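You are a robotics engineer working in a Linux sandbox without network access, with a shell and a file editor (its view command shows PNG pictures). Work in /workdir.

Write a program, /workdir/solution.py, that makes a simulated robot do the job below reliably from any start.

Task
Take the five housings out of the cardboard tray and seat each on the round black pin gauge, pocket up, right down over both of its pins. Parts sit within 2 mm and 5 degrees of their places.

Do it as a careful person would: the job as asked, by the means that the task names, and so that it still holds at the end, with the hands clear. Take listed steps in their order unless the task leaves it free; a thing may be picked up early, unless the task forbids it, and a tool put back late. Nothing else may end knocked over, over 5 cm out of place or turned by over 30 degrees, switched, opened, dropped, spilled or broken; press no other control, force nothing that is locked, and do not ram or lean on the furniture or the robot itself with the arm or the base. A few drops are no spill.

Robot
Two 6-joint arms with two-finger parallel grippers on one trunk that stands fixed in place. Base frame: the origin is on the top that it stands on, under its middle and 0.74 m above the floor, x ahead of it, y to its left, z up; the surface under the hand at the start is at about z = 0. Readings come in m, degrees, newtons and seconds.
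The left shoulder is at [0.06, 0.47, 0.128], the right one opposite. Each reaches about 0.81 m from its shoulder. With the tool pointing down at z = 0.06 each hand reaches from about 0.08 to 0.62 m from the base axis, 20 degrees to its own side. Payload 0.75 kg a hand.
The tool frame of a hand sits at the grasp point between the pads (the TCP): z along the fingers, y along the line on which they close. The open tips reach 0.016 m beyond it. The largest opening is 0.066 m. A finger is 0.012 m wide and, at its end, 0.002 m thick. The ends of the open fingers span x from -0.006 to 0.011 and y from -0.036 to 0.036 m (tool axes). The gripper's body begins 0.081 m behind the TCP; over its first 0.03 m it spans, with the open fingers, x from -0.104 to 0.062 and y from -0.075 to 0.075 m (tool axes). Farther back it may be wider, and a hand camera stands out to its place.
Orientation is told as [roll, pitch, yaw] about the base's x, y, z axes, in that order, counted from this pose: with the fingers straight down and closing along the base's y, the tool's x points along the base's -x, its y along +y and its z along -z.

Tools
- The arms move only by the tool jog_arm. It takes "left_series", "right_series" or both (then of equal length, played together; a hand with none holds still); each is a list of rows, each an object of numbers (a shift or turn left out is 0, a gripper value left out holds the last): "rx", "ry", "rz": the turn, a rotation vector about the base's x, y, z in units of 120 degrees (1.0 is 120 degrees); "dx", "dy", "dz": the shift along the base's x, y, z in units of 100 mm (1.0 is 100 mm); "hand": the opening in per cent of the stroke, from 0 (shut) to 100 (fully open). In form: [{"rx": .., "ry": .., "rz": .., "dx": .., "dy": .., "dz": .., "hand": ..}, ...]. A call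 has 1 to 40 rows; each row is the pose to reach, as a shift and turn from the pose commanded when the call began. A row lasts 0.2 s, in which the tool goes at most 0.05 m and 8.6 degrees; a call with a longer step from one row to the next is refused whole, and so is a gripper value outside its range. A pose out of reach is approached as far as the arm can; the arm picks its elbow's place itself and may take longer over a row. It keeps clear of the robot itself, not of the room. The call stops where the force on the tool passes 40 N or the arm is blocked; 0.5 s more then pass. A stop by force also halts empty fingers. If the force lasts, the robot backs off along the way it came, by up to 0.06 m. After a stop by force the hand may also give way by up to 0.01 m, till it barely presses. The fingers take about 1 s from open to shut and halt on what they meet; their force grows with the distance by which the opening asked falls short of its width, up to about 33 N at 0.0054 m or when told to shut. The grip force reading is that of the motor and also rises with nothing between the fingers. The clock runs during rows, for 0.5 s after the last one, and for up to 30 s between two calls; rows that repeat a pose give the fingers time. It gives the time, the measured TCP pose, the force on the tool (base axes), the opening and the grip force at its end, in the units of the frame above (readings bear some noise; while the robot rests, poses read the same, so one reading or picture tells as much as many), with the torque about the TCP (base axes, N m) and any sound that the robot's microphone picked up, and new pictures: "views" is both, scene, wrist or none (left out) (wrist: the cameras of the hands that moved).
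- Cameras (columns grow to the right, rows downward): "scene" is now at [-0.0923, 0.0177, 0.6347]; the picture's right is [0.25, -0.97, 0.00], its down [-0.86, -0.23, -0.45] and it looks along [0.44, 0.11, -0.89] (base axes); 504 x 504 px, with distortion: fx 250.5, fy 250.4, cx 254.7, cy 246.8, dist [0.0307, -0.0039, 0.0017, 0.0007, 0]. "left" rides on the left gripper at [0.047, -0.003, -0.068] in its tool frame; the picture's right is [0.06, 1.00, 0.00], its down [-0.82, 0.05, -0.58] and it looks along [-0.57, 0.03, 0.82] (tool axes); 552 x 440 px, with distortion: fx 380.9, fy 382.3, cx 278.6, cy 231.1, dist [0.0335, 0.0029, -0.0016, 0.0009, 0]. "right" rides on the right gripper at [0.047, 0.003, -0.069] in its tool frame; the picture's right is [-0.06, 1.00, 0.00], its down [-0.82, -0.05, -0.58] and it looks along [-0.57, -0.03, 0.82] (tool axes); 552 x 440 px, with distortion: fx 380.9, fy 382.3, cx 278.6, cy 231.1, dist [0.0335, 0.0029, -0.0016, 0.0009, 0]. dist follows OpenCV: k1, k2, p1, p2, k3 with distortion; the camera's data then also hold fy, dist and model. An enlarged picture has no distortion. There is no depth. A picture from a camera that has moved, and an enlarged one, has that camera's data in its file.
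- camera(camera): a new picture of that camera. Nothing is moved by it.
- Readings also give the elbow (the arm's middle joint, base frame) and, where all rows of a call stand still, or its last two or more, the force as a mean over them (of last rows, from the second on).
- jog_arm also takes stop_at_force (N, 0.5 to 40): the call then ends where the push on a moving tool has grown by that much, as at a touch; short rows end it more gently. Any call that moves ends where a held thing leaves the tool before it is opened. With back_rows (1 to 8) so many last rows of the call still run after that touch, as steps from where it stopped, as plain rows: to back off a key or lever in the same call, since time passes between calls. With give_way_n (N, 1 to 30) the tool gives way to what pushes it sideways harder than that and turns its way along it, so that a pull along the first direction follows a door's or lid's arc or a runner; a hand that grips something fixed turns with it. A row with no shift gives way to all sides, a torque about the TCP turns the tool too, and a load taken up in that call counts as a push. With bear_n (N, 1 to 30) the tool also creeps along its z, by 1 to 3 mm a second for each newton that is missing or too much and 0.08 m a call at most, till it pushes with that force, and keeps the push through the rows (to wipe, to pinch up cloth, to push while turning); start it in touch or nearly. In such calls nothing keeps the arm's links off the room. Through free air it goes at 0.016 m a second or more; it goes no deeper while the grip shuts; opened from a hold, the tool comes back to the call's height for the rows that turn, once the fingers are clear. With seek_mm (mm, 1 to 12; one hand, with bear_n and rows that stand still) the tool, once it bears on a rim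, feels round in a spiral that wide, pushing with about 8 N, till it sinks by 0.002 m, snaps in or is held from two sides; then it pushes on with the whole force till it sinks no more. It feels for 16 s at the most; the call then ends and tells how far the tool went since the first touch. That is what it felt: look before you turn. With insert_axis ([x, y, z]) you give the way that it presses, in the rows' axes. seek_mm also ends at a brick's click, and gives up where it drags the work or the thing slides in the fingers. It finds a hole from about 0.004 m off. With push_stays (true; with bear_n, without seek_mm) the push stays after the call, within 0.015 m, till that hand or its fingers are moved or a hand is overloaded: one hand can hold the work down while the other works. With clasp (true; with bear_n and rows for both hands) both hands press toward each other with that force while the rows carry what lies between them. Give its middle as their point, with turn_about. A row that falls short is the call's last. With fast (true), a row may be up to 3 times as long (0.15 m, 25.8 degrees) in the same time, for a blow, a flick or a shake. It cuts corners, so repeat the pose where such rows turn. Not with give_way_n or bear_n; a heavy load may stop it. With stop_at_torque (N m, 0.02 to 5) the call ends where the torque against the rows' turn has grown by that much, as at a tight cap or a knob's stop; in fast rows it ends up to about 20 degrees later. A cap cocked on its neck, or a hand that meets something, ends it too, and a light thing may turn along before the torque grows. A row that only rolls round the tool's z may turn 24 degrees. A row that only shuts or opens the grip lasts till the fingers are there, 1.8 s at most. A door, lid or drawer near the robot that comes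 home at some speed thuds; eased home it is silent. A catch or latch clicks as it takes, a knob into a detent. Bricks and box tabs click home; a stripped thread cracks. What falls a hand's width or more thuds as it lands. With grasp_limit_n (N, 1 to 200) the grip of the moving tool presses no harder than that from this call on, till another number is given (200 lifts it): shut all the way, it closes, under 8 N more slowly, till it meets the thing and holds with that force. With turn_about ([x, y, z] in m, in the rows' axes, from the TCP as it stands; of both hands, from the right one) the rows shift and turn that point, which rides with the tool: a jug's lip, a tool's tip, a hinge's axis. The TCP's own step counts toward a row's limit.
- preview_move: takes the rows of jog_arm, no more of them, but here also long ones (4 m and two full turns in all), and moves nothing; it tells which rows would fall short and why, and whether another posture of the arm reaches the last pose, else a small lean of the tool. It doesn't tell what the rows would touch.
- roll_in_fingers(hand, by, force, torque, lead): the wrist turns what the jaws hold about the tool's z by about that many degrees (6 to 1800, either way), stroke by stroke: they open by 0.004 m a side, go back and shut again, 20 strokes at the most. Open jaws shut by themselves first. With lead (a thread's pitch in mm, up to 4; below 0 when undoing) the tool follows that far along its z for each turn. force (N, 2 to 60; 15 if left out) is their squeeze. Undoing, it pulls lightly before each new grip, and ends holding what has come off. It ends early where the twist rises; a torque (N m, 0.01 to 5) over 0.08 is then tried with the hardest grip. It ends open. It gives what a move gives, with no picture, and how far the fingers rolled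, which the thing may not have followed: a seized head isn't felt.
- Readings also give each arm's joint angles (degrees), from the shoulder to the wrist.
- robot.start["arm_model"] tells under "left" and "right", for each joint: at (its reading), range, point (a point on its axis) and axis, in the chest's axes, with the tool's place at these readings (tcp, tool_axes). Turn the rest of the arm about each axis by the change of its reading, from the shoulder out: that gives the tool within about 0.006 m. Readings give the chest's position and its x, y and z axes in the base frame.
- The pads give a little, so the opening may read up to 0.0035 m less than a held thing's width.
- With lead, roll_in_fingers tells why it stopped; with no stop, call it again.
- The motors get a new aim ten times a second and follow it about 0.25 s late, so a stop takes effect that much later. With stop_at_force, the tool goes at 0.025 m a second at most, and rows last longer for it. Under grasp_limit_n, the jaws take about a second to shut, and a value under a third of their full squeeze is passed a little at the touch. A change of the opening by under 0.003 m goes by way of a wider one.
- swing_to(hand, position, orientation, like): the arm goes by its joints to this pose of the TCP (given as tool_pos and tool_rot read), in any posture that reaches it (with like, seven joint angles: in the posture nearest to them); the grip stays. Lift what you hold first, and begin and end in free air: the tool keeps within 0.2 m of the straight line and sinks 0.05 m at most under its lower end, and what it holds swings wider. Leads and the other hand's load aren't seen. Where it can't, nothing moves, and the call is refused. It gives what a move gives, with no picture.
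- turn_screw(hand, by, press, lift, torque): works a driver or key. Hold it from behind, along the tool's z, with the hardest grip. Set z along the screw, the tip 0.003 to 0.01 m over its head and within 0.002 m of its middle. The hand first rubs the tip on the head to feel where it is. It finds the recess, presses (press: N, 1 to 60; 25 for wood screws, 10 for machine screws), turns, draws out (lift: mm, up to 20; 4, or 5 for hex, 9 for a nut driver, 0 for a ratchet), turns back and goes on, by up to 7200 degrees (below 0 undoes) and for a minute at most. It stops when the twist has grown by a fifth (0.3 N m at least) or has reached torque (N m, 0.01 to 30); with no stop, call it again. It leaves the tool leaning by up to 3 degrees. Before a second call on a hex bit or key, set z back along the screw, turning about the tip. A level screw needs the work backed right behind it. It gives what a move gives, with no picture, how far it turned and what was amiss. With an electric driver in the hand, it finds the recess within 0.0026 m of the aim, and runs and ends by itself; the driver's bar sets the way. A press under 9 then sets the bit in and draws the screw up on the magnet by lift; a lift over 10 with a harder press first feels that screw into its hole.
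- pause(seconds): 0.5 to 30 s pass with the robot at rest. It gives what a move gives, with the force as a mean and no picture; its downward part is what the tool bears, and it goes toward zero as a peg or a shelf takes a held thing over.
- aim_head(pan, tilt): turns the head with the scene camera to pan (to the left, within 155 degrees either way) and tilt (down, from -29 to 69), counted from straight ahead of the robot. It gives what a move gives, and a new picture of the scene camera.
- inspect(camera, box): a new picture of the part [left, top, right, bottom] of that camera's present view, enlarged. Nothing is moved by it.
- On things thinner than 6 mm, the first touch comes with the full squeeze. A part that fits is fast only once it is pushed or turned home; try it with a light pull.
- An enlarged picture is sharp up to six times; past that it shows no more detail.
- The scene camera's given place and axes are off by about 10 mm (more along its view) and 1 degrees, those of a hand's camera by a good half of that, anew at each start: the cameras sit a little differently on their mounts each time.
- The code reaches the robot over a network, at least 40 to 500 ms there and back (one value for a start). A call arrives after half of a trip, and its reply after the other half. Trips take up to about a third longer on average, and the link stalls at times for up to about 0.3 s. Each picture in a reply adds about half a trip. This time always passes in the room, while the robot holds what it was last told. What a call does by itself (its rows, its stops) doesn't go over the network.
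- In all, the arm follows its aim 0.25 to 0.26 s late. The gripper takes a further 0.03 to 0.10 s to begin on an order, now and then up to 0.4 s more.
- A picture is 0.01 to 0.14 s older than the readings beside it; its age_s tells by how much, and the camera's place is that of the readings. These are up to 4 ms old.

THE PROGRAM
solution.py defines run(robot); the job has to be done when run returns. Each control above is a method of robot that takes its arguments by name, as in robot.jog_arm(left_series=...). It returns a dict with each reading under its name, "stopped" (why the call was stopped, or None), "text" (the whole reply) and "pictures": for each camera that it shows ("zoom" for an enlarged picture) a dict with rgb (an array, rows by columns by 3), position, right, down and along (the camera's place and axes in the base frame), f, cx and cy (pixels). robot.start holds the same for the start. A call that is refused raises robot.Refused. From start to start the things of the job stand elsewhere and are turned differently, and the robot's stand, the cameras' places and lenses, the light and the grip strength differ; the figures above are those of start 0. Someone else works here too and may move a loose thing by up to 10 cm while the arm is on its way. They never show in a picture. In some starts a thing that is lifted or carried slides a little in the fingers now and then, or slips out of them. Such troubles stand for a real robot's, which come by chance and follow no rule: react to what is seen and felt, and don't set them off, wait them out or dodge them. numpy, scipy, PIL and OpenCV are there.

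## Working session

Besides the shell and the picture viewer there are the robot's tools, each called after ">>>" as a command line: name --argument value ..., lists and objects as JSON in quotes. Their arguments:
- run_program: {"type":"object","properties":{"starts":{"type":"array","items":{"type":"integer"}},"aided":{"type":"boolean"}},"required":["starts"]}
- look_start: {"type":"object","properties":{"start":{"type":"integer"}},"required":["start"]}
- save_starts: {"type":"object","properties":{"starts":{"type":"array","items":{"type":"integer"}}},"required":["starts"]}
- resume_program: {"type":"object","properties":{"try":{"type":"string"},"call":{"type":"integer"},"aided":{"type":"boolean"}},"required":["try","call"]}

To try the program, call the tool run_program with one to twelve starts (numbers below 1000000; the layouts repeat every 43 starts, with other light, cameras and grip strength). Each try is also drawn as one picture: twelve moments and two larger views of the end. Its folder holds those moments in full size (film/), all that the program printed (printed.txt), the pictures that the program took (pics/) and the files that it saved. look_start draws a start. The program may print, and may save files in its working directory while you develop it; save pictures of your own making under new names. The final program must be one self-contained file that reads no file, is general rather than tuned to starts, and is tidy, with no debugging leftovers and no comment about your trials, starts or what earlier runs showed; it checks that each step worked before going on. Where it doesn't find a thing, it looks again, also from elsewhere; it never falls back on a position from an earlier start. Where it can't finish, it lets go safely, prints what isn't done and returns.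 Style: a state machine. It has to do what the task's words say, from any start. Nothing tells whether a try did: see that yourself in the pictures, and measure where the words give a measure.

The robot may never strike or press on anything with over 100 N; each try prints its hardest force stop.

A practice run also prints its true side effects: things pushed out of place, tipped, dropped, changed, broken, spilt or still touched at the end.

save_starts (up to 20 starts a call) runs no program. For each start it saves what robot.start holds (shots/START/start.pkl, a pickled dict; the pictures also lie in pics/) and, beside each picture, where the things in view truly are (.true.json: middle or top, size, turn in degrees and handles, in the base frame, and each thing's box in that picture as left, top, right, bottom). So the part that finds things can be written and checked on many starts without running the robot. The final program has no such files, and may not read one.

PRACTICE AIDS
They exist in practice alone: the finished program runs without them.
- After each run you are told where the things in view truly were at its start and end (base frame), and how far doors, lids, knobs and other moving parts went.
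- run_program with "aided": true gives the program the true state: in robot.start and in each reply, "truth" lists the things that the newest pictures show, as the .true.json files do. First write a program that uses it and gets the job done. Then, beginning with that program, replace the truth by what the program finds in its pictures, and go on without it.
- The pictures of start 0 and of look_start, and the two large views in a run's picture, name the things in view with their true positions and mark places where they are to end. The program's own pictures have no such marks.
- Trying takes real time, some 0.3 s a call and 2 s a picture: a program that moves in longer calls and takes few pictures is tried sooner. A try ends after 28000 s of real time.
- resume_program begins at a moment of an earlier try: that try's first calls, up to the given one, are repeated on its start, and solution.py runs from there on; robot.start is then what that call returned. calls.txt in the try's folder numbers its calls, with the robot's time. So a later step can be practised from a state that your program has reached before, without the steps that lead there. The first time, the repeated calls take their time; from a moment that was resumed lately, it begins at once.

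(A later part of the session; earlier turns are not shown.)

```bash
cd /workdir && cat src/f_job.py
```

```text
# ---------------------------------------------------------------- the job

TRAVEL_HEIGHT = 0.11
TILES = grid([0.12, 0.36, 0.6], span(0.48, 0.24), [0])

FROM_THE_HEAD = leeway(0.006, 0.003, 1, 180)
AT_FIRST_SIGHT = leeway(0.004, 0.005, 5, 180)
WHEN_TOPPLED = leeway(0.018, 0.006, 5, 20)
AT_REST = leeway(0.005, 0.003, 1.5, 4)
IN_THE_FINGERS = leeway(0.006, 0.004, 4, 8)
AFTER_A_SLIDE = leeway(0.015, 0.008, 12, 24)
ON_ARRIVAL = leeway(0.012, 0.005, 2, 2)
OFF_COURSE = leeway(0.03, 0.01, 5, 5)


def misfit(pose, goal):
    """Level offset and height at the worse of the two holes, and tilt, of a housing against a pose."""
    relative = inverse(goal) @ pose
    holes = np.array([(0, 0, 0), (EAR_OFFSET, 0, 0)])
    offsets = place(relative, holes) - holes
    return np.linalg.norm(offsets[:, :2], axis=1).max(), offsets[:, 2].max(), tilt_of(relative)


def nearest_first(points, centre):
    return sorted(points, key=lambda point: np.linalg.norm(point[:2] - centre[:2]))


class Job:
    """The state machine. Each state is a method that returns the next state.

    prepare > locate_gauge > meet_gauge > survey > choose > approach > take > carry, and then
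    either set_down > survey, or line_up > lower > release > check > survey, until finish.
    seek and sweep look for a missing housing; recover and put_aside follow any trouble.
    """

    def __init__(self, robot):
        self.robot = robot
        self.arms = [Arm(robot, side) for side in ("left", "right")]
        self.head = Head(robot)
        self.bench = Bench([arm.chain.shoulder for arm in self.arms])
        self.seater = None      # the arm on the gauge's side
        self.gauge_bias = None  # that arm's bias when it last saw the gauge
        self.move = None        # the carry under way
        self.held = None        # the pose of the housing in the grip frame
        self.stray = None       # a loose housing that only a hand camera has measured
        self.left_at = None     # where a housing last left the fingers, unless it is seated
        self.accounted = 0      # how many housings were known when last counted
        self.patience = 60      # spent by every move begun, every trouble and every vain search

    def run(self):
        state = self.prepare
        while state:
            try:
                state = state()
            except (Trouble, ValueError, self.robot.Refused) as trouble:
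                print(f"{state.__name__}: {trouble}")
                self.patience -= 1
                state = self.recover if self.patience > -6 else None
        missing = COUNT - len(self.bench.placed)
        print(f"Not done: {missing} of the {COUNT} housings not seated." if missing else "All housings are seated.")

    # ---- moving

    def parking(self, arm):
        return level_frame(arm.chain.shoulder * (1, 0.94, 0) + (0.24, 0, 0.2), 0) @ POINTING_DOWN

    def rise(self, arm):
        if arm.pose[2, 3] < TRAVEL_HEIGHT - 0.015:
            arm.glide(arm.chain.unfolded(raised(arm.pose, TRAVEL_HEIGHT - arm.pose[2, 3])), 0.012)

    def park(self, but=None):
        for arm in self.arms:
            if arm is not but and spacing(arm.pose, self.parking(arm)) > 0.03:
                self.rise(arm)
                arm.glide(self.parking(arm))

    def go_to_look(self, arm, pose):
        self.park(but=arm)
        self.rise(arm)
        if arm.opening < STROKE - 0.002:
            arm.set_opening(STROKE)
        arm.glide(arm.chain.unfolded(pose))
        return arm.look()

    def arms_near(self, point):
        return sorted(self.arms, key=lambda arm: np.linalg.norm(arm.chain.shoulder - point))

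    def let_go(self):
        arm = self.move.arm
        arm.set_opening(self.move.grasp.opening)
        self.left_at, self.held = (arm.pose @ self.held)[:3, 3], None

    # ---- looking

    def search(self, centre, half=0.13):
        """The loose housings that the head camera shows about a place."""
        bench = self.bench
        view = self.head.enlarge(centre, half + 0.02)
        bench.hide_walls(view)
        found = find_housings(view, centre[:2] - half, centre[:2] + half, 0, [1], FROM_THE_HEAD)
        for seen in found:
            position, sight = seen.pose[:3, 3], seen.pose[:3, 3] - view.eye
            seen.pose = level_frame(position + sight * (bench.floor_at(position) - position[2]) / sight[2], yaw_of(seen.pose))
        return [seen for seen in found if not bench.on_gauge(seen.pose[:3, 3])]

    def search_toppled(self, view, centre, half, but=None):
        """The housings, lying any way, that a picture shows about a place besides the known ones."""
        bench = self.bench
        bench.hide_walls(view)
        for pose in bench.housings():
            if pose is not but:
                hide_housing(view, pose)
        places = find_busy_places(view, centre[:2] - half, centre[:2] + half)[:3]
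        found = (find_toppled(view, spot, bench.floor_at(spot)) for spot in places)
        return list(itertools.islice((seen for seen in found if seen.quality > CLEAR_FIT and not bench.given_up(seen.pose)), 1))

    def find_again(self, view, housing):
        """The pose at which a hand camera shows a housing that it has come to take."""
        centre = place(housing, MIDDLE)
        found = []
        if not toppled(housing):
            found = find_housings(view, centre[:2] - 0.06, centre[:2] + 0.06, housing[2, 3], np.arange(0.88, 1.13, 0.03), AT_FIRST_SIGHT, 8)
            found = [seen for seen in found if spacing(seen.pose, housing) < 0.03]
        if not found:
            found = self.search_toppled(view, centre, 0.04, housing)
        if toppled(housing):
            expected = measure_housing(view, housing, WHEN_TOPPLED)
            found = [seen for seen in found if seen.quality > expected.quality + 0.04] or distinct([expected])
        return found[0].pose if found and spacing(found[0].pose, housing) < 0.04 else None

    def check_stations(self):
        """Strike off the seated housings that the head camera no longer shows as seated."""
        bench = self.bench
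        if bench.placed:
            view = self.head.enlarge(bench.gauge[:3, 3], 0.13)
            for number, pose in list(bench.placed.items()):
                seen = measure_housing(view, pose, AT_REST)
                if seen.quality < GOOD_FIT or np.linalg.norm(difference(seen.pose, pose)[3:]) > 4 * DEG:
                    self.left_at = bench.placed.pop(number)[:3, 3]

    def sight_housing(self):
        """Measure the housing that the fingers are nearing."""
        move = self.move
        view = move.arm.look()
        self.bench.hide_walls(view)
        seen = measure_housing(view, move.housing, AT_REST)
        if seen.quality < GOOD_FIT or misfit(seen.pose, move.housing)[0] > 0.006:
            raise Trouble("the housing is no longer where it was")
        self.take_in(seen.pose)

    def take_in(self, seen):
        """Correct the arm by a surveyed housing; a stray one is itself corrected."""
        if self.move.housing is self.stray:
            self.stray[:] = seen
        else:
            self.move.arm.correct(seen, self.move.housing)

    def sight_held(self):
        """Measure how the housing sits in the fingers; gives the picture without it.

        A toppled housing may show too few edges; for it, the fingers' opening is proof enough.
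        """
        arm = self.move.arm
        if not self.move.grasp.holds_at(arm.opening):
            raise Trouble("the fingers hold no housing")
        view = arm.look()
        seen = measure_housing(view, arm.pose @ self.held, IN_THE_FINGERS)
        if seen.quality < 0.72:
            seen = best_of(seen, measure_housing(view, arm.pose @ self.held, AFTER_A_SLIDE))
        if seen.quality > GOOD_FIT:
            self.held = inverse(arm.pose) @ seen.pose
        elif not toppled(self.move.housing):
            raise Trouble("the housing does not show in the fingers")
        hide_housing(view, arm.pose @ self.held)
        return view

    def sight_gauge(self, view, arm):
        """Measure the gauge, and correct the arm by it."""
        gauge, stations = self.bench.gauge, self.bench.placed
        for pose in self.bench.loose:
            hide_housing(view, pose)
        seen = measure_gauge(view, gauge, stations, ON_ARRIVAL)
        if seen.quality < 0.65:
            by_pins = find_gauge(view, gauge, 0.036, 10 * DEG).pose
            seen = best_of(seen, measure_gauge(view, seen.pose, stations, OFF_COURSE), measure_gauge(view, by_pins, stations, ON_ARRIVAL))
        if seen.quality < GOOD_FIT:
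            raise Trouble("the hand camera does not show the gauge")
        arm.correct(seen.pose, gauge)
        self.gauge_bias = arm.bias.copy()

    def enter(self, pose):
        """Enter a housing that a hand camera has measured, as seated or as a stray; gives the next state."""
        bench = self.bench
        for number in bench.free_stations():
            offset, height, tilt = misfit(pose, bench.station(number))
            if offset < 0.0018 and height < 0.0018 and tilt < 3.5 * DEG:
                bench.placed[number], self.left_at = bench.station(number), None
                return self.survey
        self.stray = pose
        bench.loose.append(pose)
        return self.choose

    # ---- states

    def prepare(self):
        """Park the arms and learn how their cameras sit."""
        for arm in self.arms:
            if not arm.calibrated:
                arm.swing(arm.joints_for(moved(self.parking(arm), turn=(0, 0, self.patience % 3 * 40 * DEG))))
                arm.set_opening(0.05)
                arm.calibrate()
        return self.locate_gauge

    def locate_gauge(self):
        self.head.turn()
        for disc in find_discs(self.head.overview(), TABLE_LOW, TABLE_HIGH)[:4]:
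            seen = find_gauge(self.head.enlarge(disc, 0.13), level_frame(disc, 0), 0.012, 36 * DEG)
            if seen.quality > GOOD_FIT:
                pose = self.head.level_by(seen.pose)
                self.bench.gauge = level_frame(pose[:3, 3], yaw_of(pose))
                for arm in self.arms:
                    arm.chain.limit = self.bench.edge(self.head.wide, np.sign(arm.chain.shoulder[1])) + 0.033
                return self.meet_gauge
        raise Trouble("the gauge is not in view")

    def meet_gauge(self):
        """Show the gauge to the nearer arm, which will seat the housings."""
        centre = self.bench.gauge[:3, 3]
        arm = self.arms_near(centre)[0]
        above = level_frame(centre, arm.chain.bearing(centre)) @ frame((-0.06, 0, 0.11)) @ POINTING_DOWN
        self.sight_gauge(self.go_to_look(arm, above), arm)
        self.seater = arm
        return self.survey

    def survey(self):
        """With the arms out of the way, find the tray and the housings."""
        bench = self.bench
        self.move = self.stray = None
        self.park()
        wide = self.head.overview()
        self.check_stations()
        if len(bench.placed) == COUNT:
            return self.finish
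        tray = find_tray(wide, TABLE_LOW, TABLE_HIGH)
        if tray is None or tray.quality < GOOD_FIT:
            self.head.turn()
            raise Trouble("the tray is not in view")
        bench.tray = tray.pose
        likely = [] if self.left_at is None else [self.left_at]
        likely += [place(bench.tray, (0, y, 0)) for y in (-0.11, 0.11)]
        for pose in bench.loose:
            if np.abs(np.array(likely) - pose[:3, 3]).max(1).min() > 0.12:
                likely.append(pose[:3, 3])
        wanted = self.accounted if self.accounted > len(bench.placed) else COUNT
        found = []
        for centre in likely + nearest_first(TILES, bench.tray[:3, 3]):
            found = distinct(found + self.search(centre))
            if len(found) + len(bench.placed) >= wanted:
                break
        bench.loose = [seen.pose for seen in found[:COUNT - len(bench.placed)]]
        if not bench.loose or len(bench.housings()) < self.accounted:
            return self.seek
        self.accounted = len(bench.housings())
        return self.choose

    def seek(self):
        """Look with the head camera for a housing that does not lie flat on the bench."""
        bench = self.bench
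        centre = bench.tray[:3, 3] if self.left_at is None else self.left_at
        for seen in self.search_toppled(self.head.enlarge(centre, 0.15), centre, 0.13):
            bench.loose.append(seen.pose)
            self.accounted = len(bench.housings())
            self.stray = seen.pose if bench.on_gauge(seen.pose[:3, 3]) else None
            return self.choose
        return self.sweep

    def sweep(self):
        """Look with the hand cameras for a housing that the head camera does not show."""
        bench = self.bench
        bench.map_clutter(self.head.wide)
        first = bench.tray[:3, 3] if self.left_at is None else self.left_at * (1, 1, 0)
        for spot in [first] + nearest_first(grid(np.arange(0.12, 0.6, 0.14), span(0.5, 0.14), [0]), first):
            arm = self.arms_near(spot)[0]
            above = level_frame(spot, arm.chain.bearing(spot)) @ frame((-0.04, 0, 0.15)) @ POINTING_DOWN
            if arm.chain.reserve(above) < 0 or bench.clearance(place(above, gripper_points(STROKE)[1]), spot).min() < 0.02:
                continue
            view = self.go_to_look(arm, above)
            found = find_housings(view, spot[:2] - 0.1, spot[:2] + 0.1, 0, np.arange(0.94, 1.22, 0.03), AT_FIRST_SIGHT)
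            for seen in bench.unknown(view, found) or bench.unknown(view, self.search_toppled(view, spot, 0.08)):
                self.accounted = len(bench.housings()) + 1
                return self.enter(seen.pose)
        self.accounted = len(bench.housings())
        self.patience -= 15
        self.head.turn()
        raise Trouble("a housing is missing")

    def choose(self):
        """Plan the next carry: a fallen housing first, then one that can be seated at once, then the nearest."""
        bench, seater = self.bench, self.seater
        self.patience -= 1
        if self.patience <= 0:
            return self.finish
        bench.map_clutter(self.head.wide)
        options = [(housing, plan_seating(bench, seater, housing)) for housing in bench.loose]
        options.sort(key=lambda option: (option[0] is not self.stray, not toppled(option[0]), not option[1], spacing(option[0], bench.gauge)))
        for housing, move in options:
            for arm in self.arms_near(housing[:3, 3]):
                move = move or plan_relay(bench, arm, seater, housing)
            if move:
                self.move = move
                return self.approach
        bench.failed_grasps.clear()
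        self.patience -= 5
        raise Trouble("no housing can be reached")

    def approach(self):
        """From above the housing, make sure that it lies as planned."""
        move = self.move
        arm, housing = move.arm, move.housing
        view = self.go_to_look(arm, housing @ move.grasp.grip @ frame((0.012, 0, -0.1)))
        seen = self.find_again(view, housing)
        if seen is None:
            arm.bias[:] = 0
            raise Trouble("the housing is not where it was")
        relative = inverse(housing) @ seen
        tilted, turned, shifted = tilt_of(relative) > 12 * DEG, abs(yaw_of(relative)) > 8 * DEG, spacing(seen, housing) > 0.006
        if tilted or (housing is self.stray and (turned or shifted)):
            self.bench.forget(housing)
            return self.enter(seen)
        if turned:
            housing[:] = housing @ level_frame((0, 0, 0), yaw_of(relative))
            return self.choose
        bias = arm.bias.copy()
        self.take_in(seen)
        if not shifted:
            return self.take
        self.park()
        view = self.head.enlarge(housing[:3, 3], 0.07)
        self.bench.hide_walls(view)
        again = measure_housing(view, housing, FROM_THE_HEAD)
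        if again.quality < GOOD_FIT or view.gap(again.pose, housing) > 0.003:
            arm.bias = bias
            raise Trouble("the housing has been moved")
        return self.choose

    def take(self):
        """Go down around the housing, looking on the way, and grip it."""
        move, bench = self.move, self.bench
        arm, grasp = move.arm, move.grasp
        arm.set_opening(grasp.opening)
        for distance, tolerance in ((0.06, 0.002), (0.022, 0.0006), (0, 0.0008)):
            arm.settle(move.housing @ grasp.grip @ frame((0, 0, -distance)), tolerance)
            self.sight_housing()
        grip = move.housing @ grasp.grip
        arm.settle(grip, 0.0008)
        x, y, depth = place(inverse(grip), arm.pose[:3, 3])
        if np.linalg.norm([x, y, min(depth, 0)]) > 0.003:
            raise Trouble("the fingers do not get down around the housing")
        arm.set_opening(0)
        self.held = inverse(arm.pose) @ move.housing
        try:
            self.sight_held()
        except Trouble:
            self.let_go()
            raise
        bench.forget(move.housing)
        return self.carry

    def carry(self):
        move = self.move
        arm = move.arm
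        height = max(self.bench.highest_between(move.housing, move.goal), lowest(move.housing)) + 0.025
        arm.glide(raised(arm.pose, height - lowest(move.housing)), 0.008)
        self.sight_held()
        if move.station is not None:
            arm.bias = self.gauge_bias.copy()
        arm.glide(raised(move.goal, height - lowest(move.goal)) @ inverse(self.held))
        view = self.sight_held()
        if move.station is None:
            return self.set_down
        self.sight_gauge(view, arm)
        return self.line_up

    def set_down(self):
        """Lower the housing until the bench holds the hand back, and let go."""
        arm, goal = self.move.arm, self.move.goal @ inverse(self.held)
        arm.glide(raised(goal, 0.012), 0.012)
        for height in (0.002, -0.005, -0.012, -0.019):
            arm.glide(raised(goal, height), 0.004, learn=False)
            if arm.pose[2, 3] - goal[2, 3] - height > 0.003:
                break
        arm.relax()
        self.let_go()
        return self.survey

    def line_up(self):
        """Bring both holes over their pins."""
        move = self.move
        arm = move.arm
        move.tries += 1
        for height in (0.028,) + (0.016,) * 6:
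            above = raised(move.goal, height)
            arm.settle(above @ inverse(self.held), 0.001 if height > 0.02 else 0.0002)
            self.sight_gauge(self.sight_held(), arm)
            offset, _, tilt = misfit(arm.pose @ self.held, above)
            if height < 0.02 and offset < 0.0008 and tilt < 1.5 * DEG:
                return self.lower
        raise Trouble("the housing does not line up with the pins")

    def lower(self):
        """Go down over the pins; lift and line up anew if the housing is held back."""
        move = self.move
        arm = move.arm
        for height in (0.009, 0.004, -0.002):
            arm.nudge(raised(move.goal, height) @ inverse(self.held), learn=False)
            self.sight_gauge(self.sight_held(), arm)
            gap = misfit(arm.pose @ self.held, move.goal)[1]
            if gap < (0.001 if height > 0 else 0.003):
                return self.release
            if gap - height > 0.006:
                break
        if move.tries > 3:
            raise Trouble("the housing does not go down over the pins")
        arm.glide(raised(arm.pose, 0.028 - gap), 0.005)
        return self.line_up

    def release(self):
        arm = self.move.arm
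        arm.relax()
        self.let_go()
        arm.glide(raised(arm.pose, 0.035), 0.006)
        return self.check

    def check(self):
        """Measure the released housing against the gauge."""
        arm = self.move.arm
        view = arm.look()
        seen = measure_housing(view, self.move.goal, IN_THE_FINGERS)
        if seen.quality < GOOD_FIT:
            raise Trouble("the housing is not on its pins")
        from_grip = inverse(arm.pose) @ seen.pose
        hide_housing(view, seen.pose)
        self.sight_gauge(view, arm)
        return self.enter(arm.pose @ from_grip)

    def recover(self):
        """Get the hands free and clear, and go back to looking."""
        move = self.move
        if move and any(pose is move.housing for pose in self.bench.loose):
            self.bench.failed_grasps.append((move.grasp, move.housing))
        if self.held is not None:
            self.left_at = (move.arm.pose @ self.held)[:3, 3]
            if move.grasp.holds_at(move.arm.opening) and self.patience > -3:
                return self.put_aside
            self.let_go()
        for arm in self.arms:
            arm.regain()
        if self.patience <= 0:
            return self.finish
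        return self.survey if self.seater else self.prepare

    def put_aside(self):
        """Take the held housing to a free spot, so that it can be gripped afresh."""
        move, bench = self.move, self.bench
        arm = move.arm
        arm.regain()
        self.rise(arm)
        goal = choose_spot(bench, arm, move.grasp, self.seater, free_spots(bench, (arm, self.seater), None), None)
        move.goal = move.housing if goal is None else goal
        arm.glide(raised(move.goal, 0.09) @ inverse(self.held))
        return self.set_down

    def finish(self):
        self.park()


def run(robot):
    Job(robot).run()
```

```bash
cd /workdir && head -330 src/b_vision.py
```

```text
# ---------------------------------------------------------------- pictures

def sample(image, pixels):
    """Bilinear samples of an image; zero outside it."""
    flat = np.clip(np.asarray(pixels, np.float32).reshape(-1, 2), -1e4, 1e4)
    count = len(flat)
    padded = np.pad(flat, ((0, -count % 1024), (0, 0))).reshape(-1, 1024, 2)
    values = cv2.remap(image, padded, None, cv2.INTER_LINEAR, borderMode=cv2.BORDER_CONSTANT)
    return values.reshape(-1, *image.shape[2:])[:count].reshape(np.shape(pixels)[:-1] + image.shape[2:])


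def direction_field(image, blur, faint=0.02):
    """Edge directions as doubled-angle vectors, near unit length on any distinct edge."""
    smooth = np.log(cv2.GaussianBlur(image.astype(np.float32), (0, 0), blur) + 15)
    slope = cv2.Sobel(smooth, cv2.CV_32F, 1, 0) / 8 + 1j * cv2.Sobel(smooth, cv2.CV_32F, 0, 1) / 8
    doubled = (slope ** 2).sum(2)
    doubled /= np.abs(doubled) + faint ** 2
    return np.dstack([doubled.real, doubled.imag]).astype(np.float32)


def doubled_angles(normals):
    return np.c_[normals[:, 0] ** 2 - normals[:, 1] ** 2, 2 * normals[:, 0] * normals[:, 1]]


def distinctness(strength):
    return np.clip((strength - 0.02) / 0.06, 0, 1)


def camera_pose(picture):
    return frame_from_axes([picture["right"], picture["down"], picture["along"]], picture["position"])


def peaks(score, reach, least):
    """Indices of the local maxima of an array, best first."""
    found = np.argwhere((score == ndimage.maximum_filter(score, reach)) & (score > least))
    return found[np.argsort(-score[tuple(found.T)])]


class View:
    """A picture together with the believed pose of its camera."""

    def __init__(self, picture, pose):
        self.rgb = picture["rgb"]
        self.pose = pose
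        self.focal = np.array([picture["f"], picture.get("fy", picture["f"])], float)
        self.centre = np.array([picture["cx"], picture["cy"]], float)
        self.distortion = np.array(picture.get("dist", np.zeros(5)), float)
        self.size = np.array(self.rgb.shape[1::-1])
        self.smooth = cv2.GaussianBlur(self.rgb.astype(np.float32), (0, 0), 0.7)
        self.clear = np.zeros(self.rgb.shape[:2], np.float32)
        self.clear[3:-3, 3:-3] = 1
        self.field = direction_field(self.rgb, 1.0, min(0.03, 0.01 + 0.0002 * np.median(self.rgb)))

    @property
    def eye(self):
        return self.pose[:3, 3]

    def project(self, points):
        local = (np.asarray(points, float) - self.eye) @ self.pose[:3, :3]
        x, y = np.moveaxis(np.clip(local[..., :2] / np.maximum(local[..., 2:], 1e-3), -2, 2), -1, 0)
        k1, k2, p1, p2, k3 = self.distortion
        r = x * x + y * y
        gain = 1 + r * (k1 + r * (k2 + r * k3))
        bent = [x * gain + 2 * p1 * x * y + p2 * (r + 2 * x * x), y * gain + p1 * (r + 2 * y * y) + 2 * p2 * x * y]
        return np.stack(bent, -1) * self.focal + self.centre

    def pixels_per_metre(self, point):
        return self.focal[0] / max((point - self.eye) @ self.pose[:3, 2], 0.02)

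    def gap(self, first, second):
        """How far apart the middles of two housings are across the line of sight."""
        return np.linalg.norm(np.cross(unit(place(first, MIDDLE) - self.eye), place(second, MIDDLE) - self.eye))

    def shows(self, pixels):
        return sample(self.clear, pixels) > 0.99

    def hide(self, points, margin=3):
        """Leave out the part of the picture that the hull of these points covers."""
        points = np.linspace(points[:, None], points[None], 40).reshape(-1, 3)
        local = place(inverse(self.pose), points)
        ahead = np.abs(local[:, :2]).max(1) < 1.5 * local[:, 2]
        if ahead.any():
            hull = cv2.convexHull(np.round(self.project(points[ahead])).astype(np.int32))
            cv2.fillConvexPoly(self.clear, hull, 0)
            cv2.polylines(self.clear, [hull], True, 0, 2 * margin)

    def plan(self, low, high, height, step):
        """The level plane at this height seen from above: places, colours and what is in view."""
        xs, ys = (np.arange(a, b, step) for a, b in zip(low, high))
        points = grid(xs, ys, [height]).reshape(len(xs), len(ys), 3)
        shrink = self.pixels_per_metre(points[len(xs) // 2, len(ys) // 2]) * step
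        image = cv2.GaussianBlur(self.rgb.astype(np.float32), (0, 0), max(0.3, 0.4 * shrink))
        pixels = self.project(points)
        return points, sample(image, pixels), self.shows(pixels)


# ---------------------------------------------------------------- edge models

def leeway(shift, height, tilt, turn):
    """How far a thing may be from an expected pose, in its own axes; the angles are in degrees."""
    return np.array([shift, shift, height, tilt * DEG, tilt * DEG, turn * DEG])


class Outline:
    """Points on a thing's edges, with tangents, and the names of the parts they lie on.

    sense is +1 where the picture is darker to the tangent's right, -1 where it is brighter,
    and 0 where it may be either.
    """

    def __init__(self, pieces, facing=None):
        self.pieces, self.facing = pieces, facing
        self.points = np.vstack([piece[1] for piece in pieces])
        self.tangents = np.vstack([piece[2] for piece in pieces])
        self.parts = np.concatenate([[piece[0]] * len(piece[1]) for piece in pieces])
        self.sense = np.concatenate([np.broadcast_to(piece[3], len(piece[1])) for piece in pieces])

    def only(self, *parts):
        return Outline([piece for piece in self.pieces if piece[0] in parts], self.facing)

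    def on(self, *parts):
        return np.isin(self.parts, parts)

    def piece(self, part, chosen, pose):
        """The chosen points, moved by a pose, as a piece of another outline."""
        return part, place(pose, self.points[chosen]), self.tangents[chosen] @ pose[:3, :3].T, self.sense[chosen]

    def faces(self, view, pose):
        """Which points the thing itself does not hide."""
        return self.facing(self, place(inverse(pose), view.eye)) if self.facing else np.ones(len(self.points), bool)

    def project(self, view, pose):
        """Pixels, unit normals and visibility of the points."""
        pixels = view.project(place(pose, self.points))
        along = view.project(place(pose, self.points + 1e-4 * self.tangents)) - pixels
        along /= np.linalg.norm(along, axis=1, keepdims=True) + 1e-12
        return pixels, np.c_[-along[:, 1], along[:, 0]], view.shows(pixels) & self.faces(view, pose)

    def agreement(self, view, pose):
        """How well the picture's edges run along each point that shows, from -1 to 1."""
        pixels, normals, shown = self.project(view, pose)
        return (sample(view.field, pixels) * doubled_angles(normals)).sum(1)[shown]

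    def quality(self, view, pose, least_share=0.3):
        """Mean agreement, lessened where less than this share of the points shows."""
        values = self.agreement(view, pose)
        return values.sum() / max(len(values), least_share * len(self.points))

    def support(self, view, pose):
        """Mean agreement, lessened where few points show or the edges all run one way, as on a wall."""
        pixels, normals, shown = self.project(view, pose)
        directions = doubled_angles(normals[shown])
        values = (sample(view.field, pixels)[shown] * directions).sum(1)
        weights = np.maximum(values, 0)
        straightness = np.linalg.norm(weights @ directions) / (weights.sum() + 1e-9)
        return (values.sum() * (1 - straightness ** 4) + 9) / (len(values) + 30)

    def slopes(self, view, pose, pixels, normals):
        """How the points move along their normals as the thing shifts and turns."""
        nudged = np.array([place(pose @ frame(nudge[:3], nudge[3:]), self.points) for nudge in np.eye(6) * 1e-5])
        return ((view.project(nudged) - pixels) * normals).sum(2).T * 1e5

    def edges_across(self, view, pixels, normals, reach):
        """The edges on each point's normal, in half pixels: their offsets and their strengths."""
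        steps = np.arange(-reach - 1, reach + 1.1, 0.5)
        profile = sample(view.smooth, pixels[:, None] + normals[:, None] * steps[:, None])
        slope = (profile[:, :-2] - profile[:, 2:]) / (profile.mean((1, 2), keepdims=True) + 20)
        strength = np.linalg.norm(slope, axis=2)
        before, top, after = strength[:, :-2], strength[:, 1:-1], strength[:, 2:]
        peak = (top > before) & (top >= after) & (slope[:, 1:-1].sum(2) * self.sense[:, None] >= 0)
        return steps[2:-2] + 0.25 * np.clip((before - after) / np.minimum(before - 2 * top + after, -1e-9), -1, 1), top * peak

    def slide(self, view, pose, reach, count=20):
        """The pose, shifted level by up to reach in so many steps, at which the edges agree best."""
        pixels, normals, _ = self.project(view, pose)
        chosen = self.faces(view, pose)
        steps = span(reach, max(reach / count, 1.2 / view.pixels_per_metre(pose[:3, 3])))
        shifts = grid(steps, steps, [0])
        moves = view.project(pose[:3, 3] + shifts) - view.project(pose[:3, 3])
        field = sample(cv2.copyTo(view.field, np.uint8(view.clear)), pixels[chosen] + moves[:, None])
        return moved(pose, shifts[(field.reshape(len(shifts), -1) @ doubled_angles(normals[chosen]).ravel()).argmax()])

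    def explore(self, view, pose, slack):
        """The best of many fits begun around a pose, as a single one may catch on a parallel edge."""
        pixels, normals, shown = self.project(view, pose)
        if not shown.any():
            return pose
        spread = 0.001 * view.pixels_per_metre(pose[:3, 3])
        reach = int(5 * spread) + 4
        offsets, strength = self.edges_across(view, pixels, normals, reach)
        places = pixels[:, None] + normals[:, None] * offsets[..., None]
        along = (sample(view.field, places) * doubled_angles(normals)[:, None]).sum(2)
        edges = (distinctness(strength) * np.maximum(along, 0) * view.shows(places))[shown]
        slopes = self.slopes(view, pose, pixels, normals)[shown]
        normal, stiffness = slopes.T @ slopes, np.diag(slack ** -2.0)
        scatter = np.linalg.cholesky(np.linalg.inv(stiffness + normal / (len(edges) * spread ** 2)))
        changes = np.vstack([np.zeros(6), np.random.default_rng(0).standard_normal((200, 6)) @ scatter.T])
        solver = np.linalg.inv(normal + 10 * stiffness)

        def read(table):
            columns = np.round(2 * (changes @ slopes.T + reach)).astype(int)
            return table[np.arange(len(table)), np.clip(columns, 0, 4 * reach)]

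        for width in (0.35 * spread + 0.8, 0.9):
            hills = ndimage.gaussian_filter1d(edges, 2 * width, axis=1) * 5 * width
            pull = np.gradient(hills, 0.5, axis=1) * width ** 2
            for _ in range(10):
                changes += (2 * read(pull) @ slopes - 10 * changes @ stiffness) @ solver
        best = changes[(read(hills).mean(1) - 0.01 * ((changes / slack) ** 2).sum(1)).argmax()]
        return pose @ frame(best[:3], best[3:])

    def fit(self, view, pose, reaches, slack):
        """Refine a pose by the edges within each of these reaches, in pixels, in turn."""
        start, change, stiffness = pose, np.zeros(6), slack ** -2.0
        for reach in reaches:
            pixels, normals, shown = self.project(view, pose)
            offsets, strength = self.edges_across(view, pixels, normals, np.ceil(reach))
            best = np.arange(len(pixels)), (np.sqrt(strength) * np.exp(-(offsets / reach) ** 2)).argmax(1)
            gaps, weight = offsets[best], shown * distinctness(strength[best]) / max(1.0, reach / 2) ** 2
            slopes, step = self.slopes(view, pose, pixels, normals), np.zeros(6)
            for scale in reach * np.array([0.6, 0.4, 0.25, 0.2, 0.2]):
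                trust = weight / (1 + ((gaps - slopes @ step) / scale) ** 2)
                normal = slopes.T @ (slopes * trust[:, None]) + np.diag(stiffness)
                step = np.linalg.solve(normal, slopes.T @ (gaps * trust) - stiffness * change)
            change = change + step
            pose = start @ frame(change[:3], change[3:])
        return pose


def arc(part, centre, radius, count, gaps=(), sense=0):
    degrees = (np.arange(count) + 0.5) * 360 / count
    for low, high in gaps:
        degrees = degrees[(degrees - low) % 360 > high - low]
    cos, sin, zero = np.cos(degrees * DEG), np.sin(degrees * DEG), 0 * degrees
    return part, np.asarray(centre) + radius * np.c_[cos, sin, zero], np.c_[-sin, cos, zero], sense


def line(part, start, end, count, sense=0):
    start, end = np.array(start), np.array(end)
    tangent = (end - start) / np.linalg.norm(end - start)
    return part, np.linspace(start, end, count), np.tile(tangent, (count, 1)), sense


def outward_facing(outline, eye):
    """Cosine between the line of sight and each point's level outward normal."""
    sight = eye - outline.points
    outward = np.cross(outline.tangents, (0, 0, 1))
    return (sight * outward).sum(1) / np.linalg.norm(sight, axis=1)


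def housing_facing(outline, eye):
    points, sight = outline.points, eye - outline.points

    def radius_at(height):
        crossing = points + sight * ((height - points[:, 2]) / sight[:, 2])[:, None]
        return np.hypot(crossing[:, 0], crossing[:, 1])

    shown = ~outline.on("step", "floor", "boss", "hole") | (radius_at(HOUSING_HEIGHT) < POCKET_RADIUS - 0.0008)
    shown &= ~outline.on("foot") | (outward_facing(outline, eye) > 0.12)
    return shown & ~(outline.on("floor") & (radius_at(0.0082) < 0.0085))


def gauge_facing(outline, eye):
    facing = outward_facing(outline, eye)
    return np.select([outline.on("foot"), outline.on("edge")], [facing > 0.1, facing < -0.05], True)


def tray_facing(outline, eye):
    return ~outline.on("foot") | (outward_facing(outline, eye) > 0.1)


def housing_outline():
    """The edges that show from above."""
    top, ear = (0, 0, HOUSING_HEIGHT), (EAR_OFFSET, 0, HOUSING_HEIGHT + 0.0001)
    gap = (NOTCH[0] - 12, NOTCH[1] + 3)
    return Outline([
        arc("rim", top, BODY_RADIUS, 110, [gap, (-16, 16)]),
        arc("pocket", top, POCKET_RADIUS, 100, [gap], sense=-1),
        arc("foot", (0, 0, 0.0003), BODY_RADIUS, 70, [(-35, 35)]),
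        arc("step", (0, 0, STEP_HEIGHT), STEP_RADIUS, 50, [(139, 160), (240, 261)]),
        arc("floor", (0, 0, 0.00278), 0.01257, 40),
        arc("boss", (0, 0, 0.00822), 0.00778, 36),
        arc("boss", (0, 0, 0.00822), 0.00517, 36),
        arc("ear", ear, EAR_RADIUS, 40, [(130, 230)]),
        arc("ear", ear, 0.00431, 30),
        *(arc("hole", hole, 0.00123, 12, sense=-1) for hole in SCREW_HOLES),
    ], housing_facing)


def side_pieces():
    """The housing's further edges, which show from the side or from behind."""
    ear = (EAR_OFFSET, 0, 0)
    corners = BODY_RADIUS * np.c_[np.cos(np.radians(NOTCH)), np.sin(np.radians(NOTCH))]
    return [arc("bore", (0, 0, 0), 0.00517, 24), arc("ear", ear, EAR_RADIUS, 30, [(130, 230)]), arc("ear", ear, 0.00431, 18),
            arc("notch", (0, 0, NOTCH_HEIGHT), BODY_RADIUS, 110, [(NOTCH[1], NOTCH[0] + 360)]),
            *(line("notch", (*corner, 0.0135), (*corner, 0.0165), 3) for corner in corners)]


def gauge_marks():
    """Middles of the bright spots: bore pin tops, ear pin tops and screw heads."""
    rings = [(STATION_RADIUS, BORE_PIN_HEIGHT, 0), (STATION_RADIUS - EAR_OFFSET, EAR_PIN_HEIGHT, 0), (SCREW_RADIUS, 0.001, 0.5)]
    return np.array([[place(level_frame((0, 0, 0), (k + phase) * 2 * np.pi / COUNT), (radius, 0, height))
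                      for k in range(COUNT)] for radius, height, phase in rings])


def gauge_outline():
    pieces = [arc("edge", (0, 0, -0.0006), PLATE_RADIUS, 120), arc("foot", (0, 0, -PLATE_HEIGHT), PLATE_RADIUS, 120)]
    for bore_pin, ear_pin, screw in zip(*GAUGE_MARKS):
        pieces += [arc("pin", bore_pin, 0.0029, 16, sense=1), arc("pin", ear_pin, 0.0023, 14, sense=1),
                   arc("screw", screw, 0.00405, 28, sense=1)]
    return Outline(pieces, gauge_facing)


def tray_outline():
    corners = TRAY_OUTER * [(1, -1), (1, 1), (-1, 1), (-1, -1)]
    pieces = []
    for start, end, top in zip(corners, np.roll(corners, -1, 0), (0.0495, 0.0455) * 2):
        start, end = start + 0.04 * (end - start), end + 0.04 * (start - end)
        count = int(np.linalg.norm(end - start) / 0.008)
        pieces += [line("rim", (*start, top), (*end, top), count), line("foot", (*start, 0), (*end, 0), count)]
    return Outline(pieces, tray_facing)


def finger_outline(opening):
    """The fingers' silhouette as the hand camera sees it, in the grip frame."""
    inner = opening / 2 - 0.00013
    top, top_way = np.array([0.005, inner + 0.00135, 0]), np.array([0.199, 0.434, -1])
    low, low_way = np.array([-0.00494, inner, 0]), np.array([-0.358, 0.097, -1])
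    sides = [(top + 0.024 * top_way, top + 0.003 * top_way, 16), ((0.003, inner, 0), (-0.003, inner, 0), 10),
             (low + 0.003 * low_way, low + 0.04 * low_way, 18)]
```

```bash
cd /workdir && sed -n 331,600p src/b_vision.py
```

```text
    return Outline([line("finger", np.multiply(start, (1, side, 1)), np.multiply(end, (1, side, 1)), count, -side)
                    for side in (-1, 1) for start, end, count in sides])


def finger_corners(opening, side, length=0.06):
    """Corners of one finger's wedge in the grip frame."""
    inner = opening / 2
    tip = grid([-0.005, 0.005], [inner, inner + 0.002], [0])
    root = grid([-0.005 - 0.36 * length, 0.005 + 0.22 * length], [inner + 0.09 * length, inner + 0.002 + 0.42 * length], [-length])
    return np.vstack([tip, root]) * (1, side, 1)


GAUGE_MARKS = gauge_marks()
HOUSING, GAUGE, TRAY = housing_outline(), gauge_outline(), tray_outline()
RINGS, HEADING_MARKS = HOUSING.only("rim", "pocket", "foot", "step", "floor", "boss"), HOUSING.only("ear", "hole")
SIDE_PIECES = side_pieces()
PINS = GAUGE.only("pin", "screw")
BODY_HULL = np.vstack([arc("", (0, 0, z), BODY_RADIUS, 24)[1] for z in (0, HOUSING_HEIGHT)])
EAR_HULL = np.vstack([arc("", (x, 0, z), EAR_RADIUS, 12)[1] for z in (0, HOUSING_HEIGHT) for x in (0.024, EAR_OFFSET)])


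def hide_housing(view, pose):
    view.hide(place(pose, BODY_HULL))
    view.hide(place(pose, EAR_HULL))


def lowest(pose):
    """The height of a housing's lowest point."""
    return place(pose, np.vstack([BODY_HULL, EAR_HULL]))[:, 2].min()


def unrest(pose):
    """How far a housing's body and ear are from both touching a level floor."""
    return abs(place(pose, EAR_HULL)[:, 2].min() - place(pose, BODY_HULL)[:, 2].min())


def flanks(part, eye, middle, radius):
    """The two lines at which the housing's body or ear turns away from an eye."""
    x, y = eye[:2] - middle
    angles = np.arctan2(y, x) + np.arccos(min(radius / np.hypot(x, y), 1)) * np.array([-1, 1])
    return [line(part, (*foot, 0.002), (*foot, 0.015), 9) for foot in middle + radius * np.c_[np.cos(angles), np.sin(angles)]]


def behind(points, eye, middle, radius):
    """Which points the housing's body or ear hides from an eye."""
    sight, offset = eye - points, points[:, :2] - middle
    first, last = np.sort(np.clip((np.array([0.0005, HOUSING_HEIGHT - 0.0005]) - points[:, 2:]) / sight[:, 2:], 0, 1)).T
    nearest = np.clip(-(offset * sight[:, :2]).sum(1) / (sight[:, :2] ** 2).sum(1), first, last)
    return (last > first) & (np.linalg.norm(offset + nearest[:, None] * sight[:, :2], axis=1) < radius - 0.00003)


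def housing_shown(view, pose):
    """The edges that a housing shows in a view from any side, evenly spread in the picture."""
    eye, body, ear = place(inverse(pose), view.eye), ((0, 0), BODY_RADIUS), ((EAR_OFFSET, 0), EAR_RADIUS)
    whole = Outline(HOUSING.pieces + SIDE_PIECES + flanks("flank", eye, *body) + flanks("ear", eye, *ear))
    shown = np.where(whole.on("step", "floor", "boss", "hole"), housing_facing(whole, eye) & (eye[2] > HOUSING_HEIGHT),
                     ~behind(whole.points, eye, *body) & ~behind(whole.points, eye, *ear))
    cells = np.round(view.project(place(pose, whole.points)) / (0.0015 * view.pixels_per_metre(pose[:3, 3]))) @ (1, 1e4)
    chosen = np.flatnonzero(shown)[np.unique(cells[shown], return_index=True)[1]]
    marks = whole.on("ear", "hole", "notch")[chosen]
    return Outline([whole.piece("body", chosen[~marks], np.eye(4)), whole.piece("mark", chosen[marks], np.eye(4))])


# ---------------------------------------------------------------- finding things

GOOD_FIT, CLEAR_FIT = 0.5, 0.57


def find_fingers(view, grip, opening):
    """The grip frame's pose, searched near where it is expected, and the fit's quality."""
    outline = finger_outline(opening)
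    _, normals, _ = outline.project(view, grip)
    across = 3 * normals * outline.sense[:, None]
    brightness = np.log(view.smooth.max(2) + 10)
    shift = np.zeros(3)
    for steps in (span(0.021, 0.0015), span(0.0015, 0.0005)):
        shifts = shift + grid(steps, steps, steps)
        pixels = view.project(place(grip, outline.points + shifts[:, None]))
        contrast = sample(brightness, pixels - across) - sample(brightness, pixels + across)
        shift = shifts[np.clip(contrast, -0.5, 0.5).mean(1).argmax()]
    pose = outline.fit(view, grip @ frame(shift), (4, 3, 2, 2), leeway(0.01, 0.01, 0.23, 0.23))
    return pose, outline.quality(view, pose)


def ring_scores(field, radii):
    """At each pixel, how well circles of these radii about it follow the picture's edges."""
    half = int(max(radii)) + 3
    down, right = np.mgrid[-half:half + 1, -half:half + 1]
    weight = sum(np.exp(-((np.hypot(down, right) - radius) / 0.8) ** 2) for radius in radii)
    doubled = np.exp(2j * np.arctan2(down, right)) * weight / weight.sum()
    return sum(cv2.filter2D(field[..., k], -1, kernel.astype(np.float32), borderType=cv2.BORDER_CONSTANT)
               for k, kernel in enumerate((doubled.real, doubled.imag)))


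def find_rims(view, low, high, floor, scales, step, least):
    """Level poses, best first, at which a housing's rim may lie."""
    points, image, seen = view.plan(low, high, floor + HOUSING_HEIGHT, step)
    field = direction_field(image, 0.8, 0.03) * ndimage.binary_erosion(seen, iterations=2)[..., None]
    scores = np.stack([ring_scores(field, np.array([BODY_RADIUS, POCKET_RADIUS]) * scale / step) for scale in scales])
    reach = int(0.006 / step) | 1
    return [frame(view.eye + (points[row, column] - view.eye) / scales[k] - (0, 0, HOUSING_HEIGHT))
            for k, row, column in peaks(scores, (3, reach, reach), least)]


@dataclass
class Sighting:
    pose: np.ndarray
    quality: float


def best_of(*sightings):
    return max(sightings, key=lambda seen: seen.quality)


def heading_score(view, pose):
    """How much the ear and the screw holes speak for this heading, or against it; 0 if hidden."""
    return (HEADING_MARKS.agreement(view, pose) - 0.3).sum() / len(HEADING_MARKS.points)


def measure_from_aside(view, pose, slack):
    """Fit a housing that does not turn its pocket to the camera. A hidden ear is taken to rest on the floor."""
    def score(option):
        return (housing_shown(view, option).agreement(view, option) - 0.3).sum() - 200 * unrest(option)

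    body = housing_shown(view, pose).only("body")
    pose = body.explore(view, body.slide(view, pose, slack[0]), slack)
    pose = max((pose @ level_frame((0, 0, 0), yaw) for yaw in sorted(span(slack[5], 4 * DEG), key=abs)), key=score)
    pose = housing_shown(view, pose).fit(view, pose, (2.5, 2, 1.5, 1.5), slack)
    return Sighting(pose, housing_shown(view, pose).support(view, pose))


def measure_housing(view, pose, slack):
    """Fit a housing that is within this leeway of a pose."""
    eye = place(inverse(pose), view.eye)
    if eye[2] < 0.55 * np.linalg.norm(eye):
        return measure_from_aside(view, pose, slack)
    pose = RINGS.explore(view, RINGS.slide(view, pose, slack[0]), slack)
    if RINGS.quality(view, pose) > 0.3:
        turned = [pose @ level_frame((0, 0, 0), yaw) for yaw in sorted(span(slack[5], 2 * DEG), key=abs)]
        pose = HOUSING.fit(view, max(turned, key=lambda option: heading_score(view, option)), (2.5, 2, 1.5, 1.5), slack)
    return Sighting(pose, HOUSING.quality(view, pose, 0.45) + min(heading_score(view, pose), 0))


def find_housings(view, low, high, floor, scales, slack, tries=14):
    """The housings in a region of the picture, best first."""
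    found = []
    for rim in find_rims(view, low, high, floor, scales, 0.001, 0.2)[:tries]:
        if not any(seen.quality > 0.7 and spacing(seen.pose, rim) < 0.035 for seen in found):
            found.append(measure_housing(view, rim, slack))
    return distinct(found)


def find_busy_places(view, low, high):
    """Places, best first, where edges of all directions crowd together as they do on a housing."""
    points, image, seen = view.plan(low, high, BODY_RADIUS, 0.001)
    field = direction_field(image, 0.8, 0.03) * ndimage.binary_erosion(seen, iterations=2)[..., None]
    means = cv2.GaussianBlur(np.dstack([field, np.linalg.norm(field, axis=2)]), (0, 0), 15, borderType=cv2.BORDER_CONSTANT)
    return [points[row, column] for row, column in peaks(means[..., 2] - np.linalg.norm(means[..., :2], axis=2), 31, 0.06)]


def find_toppled(view, spot, floor):
    """The housing, lying any way on a floor, that best explains the picture about a place."""
    def slid(pose, reach):
        body = housing_shown(view, pose).only("body")
        shifted = body.slide(view, pose, reach, 22)
        shifted = moved(shifted, turn=np.cross(unit(pose[:3, 3] - view.eye), unit(shifted[:3, 3] - view.eye)))
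        return Sighting(shifted, body.support(view, shifted))

    poses, sight = [], spot - view.eye
    for k in np.arange(0.5, 400):
        pose = level_frame((0, 0, 0), 2.4 * k) @ frame(turn=(0, np.arccos(1 - k / 200), 0)) @ frame(-MIDDLE)
        poses.append(moved(pose, spot + sight * (floor - place(pose, BODY_HULL)[:, 2].min() - spot[2]) / sight[2]))
    for reach, count in ((0.033, 80), (0.008, 8)):
        poses = [seen.pose for seen in sorted((slid(pose, reach) for pose in poses), key=lambda seen: -seen.quality)[:count]]
    slack = leeway(0.003, 0.003, 5, 180)
    best = best_of(*(measure_housing(view, pose, slack) for pose in poses))
    return best_of(best, measure_housing(view, best.pose @ frame(2 * MIDDLE, (np.pi, 0, 0)), slack))


def distinct(sightings):
    """The good sightings, best first, one for each place."""
    kept = []
    for seen in sorted(sightings, key=lambda seen: -seen.quality):
        if seen.quality > GOOD_FIT and all(spacing(seen.pose, other.pose) > 0.035 for other in kept):
            kept.append(seen)
    return kept


def find_discs(view, low, high):
    """Places, best first, of dark discs of the gauge's size."""
    step = 0.003
    points, image, seen = view.plan(low, high, PLATE_HEIGHT, step)
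    field = direction_field(image, 1.0, 0.04) * seen[..., None]
    rings = np.max([ring_scores(field, [PLATE_RADIUS * scale / step]) for scale in (0.95, 0.975, 1, 1.025, 1.05)], 0)
    brightness = np.log(image.mean(2) + 10)
    dark = cv2.blur(brightness, (45, 45)) < np.median(brightness[seen])
    return [points[row, column] for row, column in peaks(rings * dark, 31, 0.3)]


def spot_image(view, point):
    """Small spots that are brighter than their surroundings, as the pin tops and screws are."""
    size = int(0.012 * view.pixels_per_metre(point)) | 1
    brightness = np.log(view.smooth.min(2) + 15)
    kernel = cv2.getStructuringElement(cv2.MORPH_ELLIPSE, (size, size))
    return np.clip(cv2.morphologyEx(brightness, cv2.MORPH_TOPHAT, kernel) - 0.15, 0, 0.4) * view.clear


def find_gauge(view, pose, shift, turn):
    """The gauge, searched by its pins and screws within this shift and turn of a pose."""
    marks = GAUGE_MARKS.reshape(-1, 3)
    spots = spot_image(view, pose[:3, 3])
    scale = view.pixels_per_metre(pose[:3, 3])
    sight = unit(pose[:3, 3] - view.eye)
    step = 0.003
    blurred = np.sqrt(cv2.GaussianBlur(spots, (0, 0), 0.8 * step * scale))
    shifts = grid(span(shift, step), span(shift, step), [0])
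    depth = np.linalg.norm(pose[:3, 3] - view.eye)
    options = []
    for yaw, stretch in grid(span(turn, 2 * DEG), span(0.12, 0.03)):
        turned = moved(pose, sight * depth * stretch, (0, 0, yaw))
        scores = sample(blurred, view.project(place(turned, marks) + shifts[:, None])).sum(1)
        options.append((scores.max(), moved(turned, shifts[scores.argmax()])))
    options.sort(key=lambda option: -option[0])
    reaches = np.geomspace(max(2.0, 0.004 * scale), 1.5, 7)
    fits = [GAUGE.fit(view, option, reaches, leeway(0.02, 0.02, 6, 6)) for _, option in options[:4]]
    return best_of(*(Sighting(fit, PINS.quality(view, fit, 0.17)) for fit in fits))


def measure_gauge(view, pose, stations, slack):
    """Fit the gauge, within this leeway of a pose, together with the housings on these stations."""
    clear, pieces = view.clear.copy(), []
    for seat in sorted(map(station, stations), key=lambda seat: spacing(pose @ seat, view.pose)):
        pieces.append(HOUSING.piece("mark", HOUSING.project(view, pose @ seat)[2], seat))
        hide_housing(view, pose @ seat)
    shown, marks = GAUGE.project(view, pose)[2], GAUGE.on("pin", "screw")
    whole = Outline(pieces + [GAUGE.piece("mark", shown & marks, np.eye(4)), GAUGE.piece("plate", shown & ~marks, np.eye(4))])
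    view.clear = clear
    pose = whole.fit(view, whole.explore(view, whole.slide(view, pose, slack[0]), slack), (2.5, 2, 1.5, 1.5), slack)
    values = whole.only("mark").agreement(view, pose)
    return Sighting(pose, values.sum() / max(len(values), 100))


def find_tray(view, low, high):
    """The tray, found by its brown inside."""
    points, image, seen = view.plan(low, high, TRAY_HEIGHT, 0.003)
    warmth = np.log(image[..., 0] + 10) - np.log(image[..., 2] + 10)
    warmth = cv2.GaussianBlur(warmth, (0, 0), 1.0) * seen
    usual, warmest = np.percentile(warmth[seen], [60, 98.5])
    labels, count = ndimage.label(ndimage.binary_opening(warmth > usual + 0.6 * (warmest - usual)))
    if not count:
        return None
    inside = points[labels == np.bincount(labels[labels > 0]).argmax()][:, :2]
    centre, sides, degrees = cv2.minAreaRect(inside.astype(np.float32))
    rough = level_frame((*centre, 0), (degrees + 90 * (sides[0] > sides[1])) * DEG)
    options = [rough @ frame((x, y, 0)) for x, y in grid(span(0.012, 0.004), span(0.036, 0.004))]
    options.sort(key=lambda option: -TRAY.quality(view, option))
    fits = [TRAY.fit(view, option, (3, 2, 2, 1.5), leeway(0.02, 0.0005, 0.17, 6)) for option in options[:3]]
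    return best_of(*(Sighting(pose, TRAY.quality(view, pose)) for pose in fits))
```

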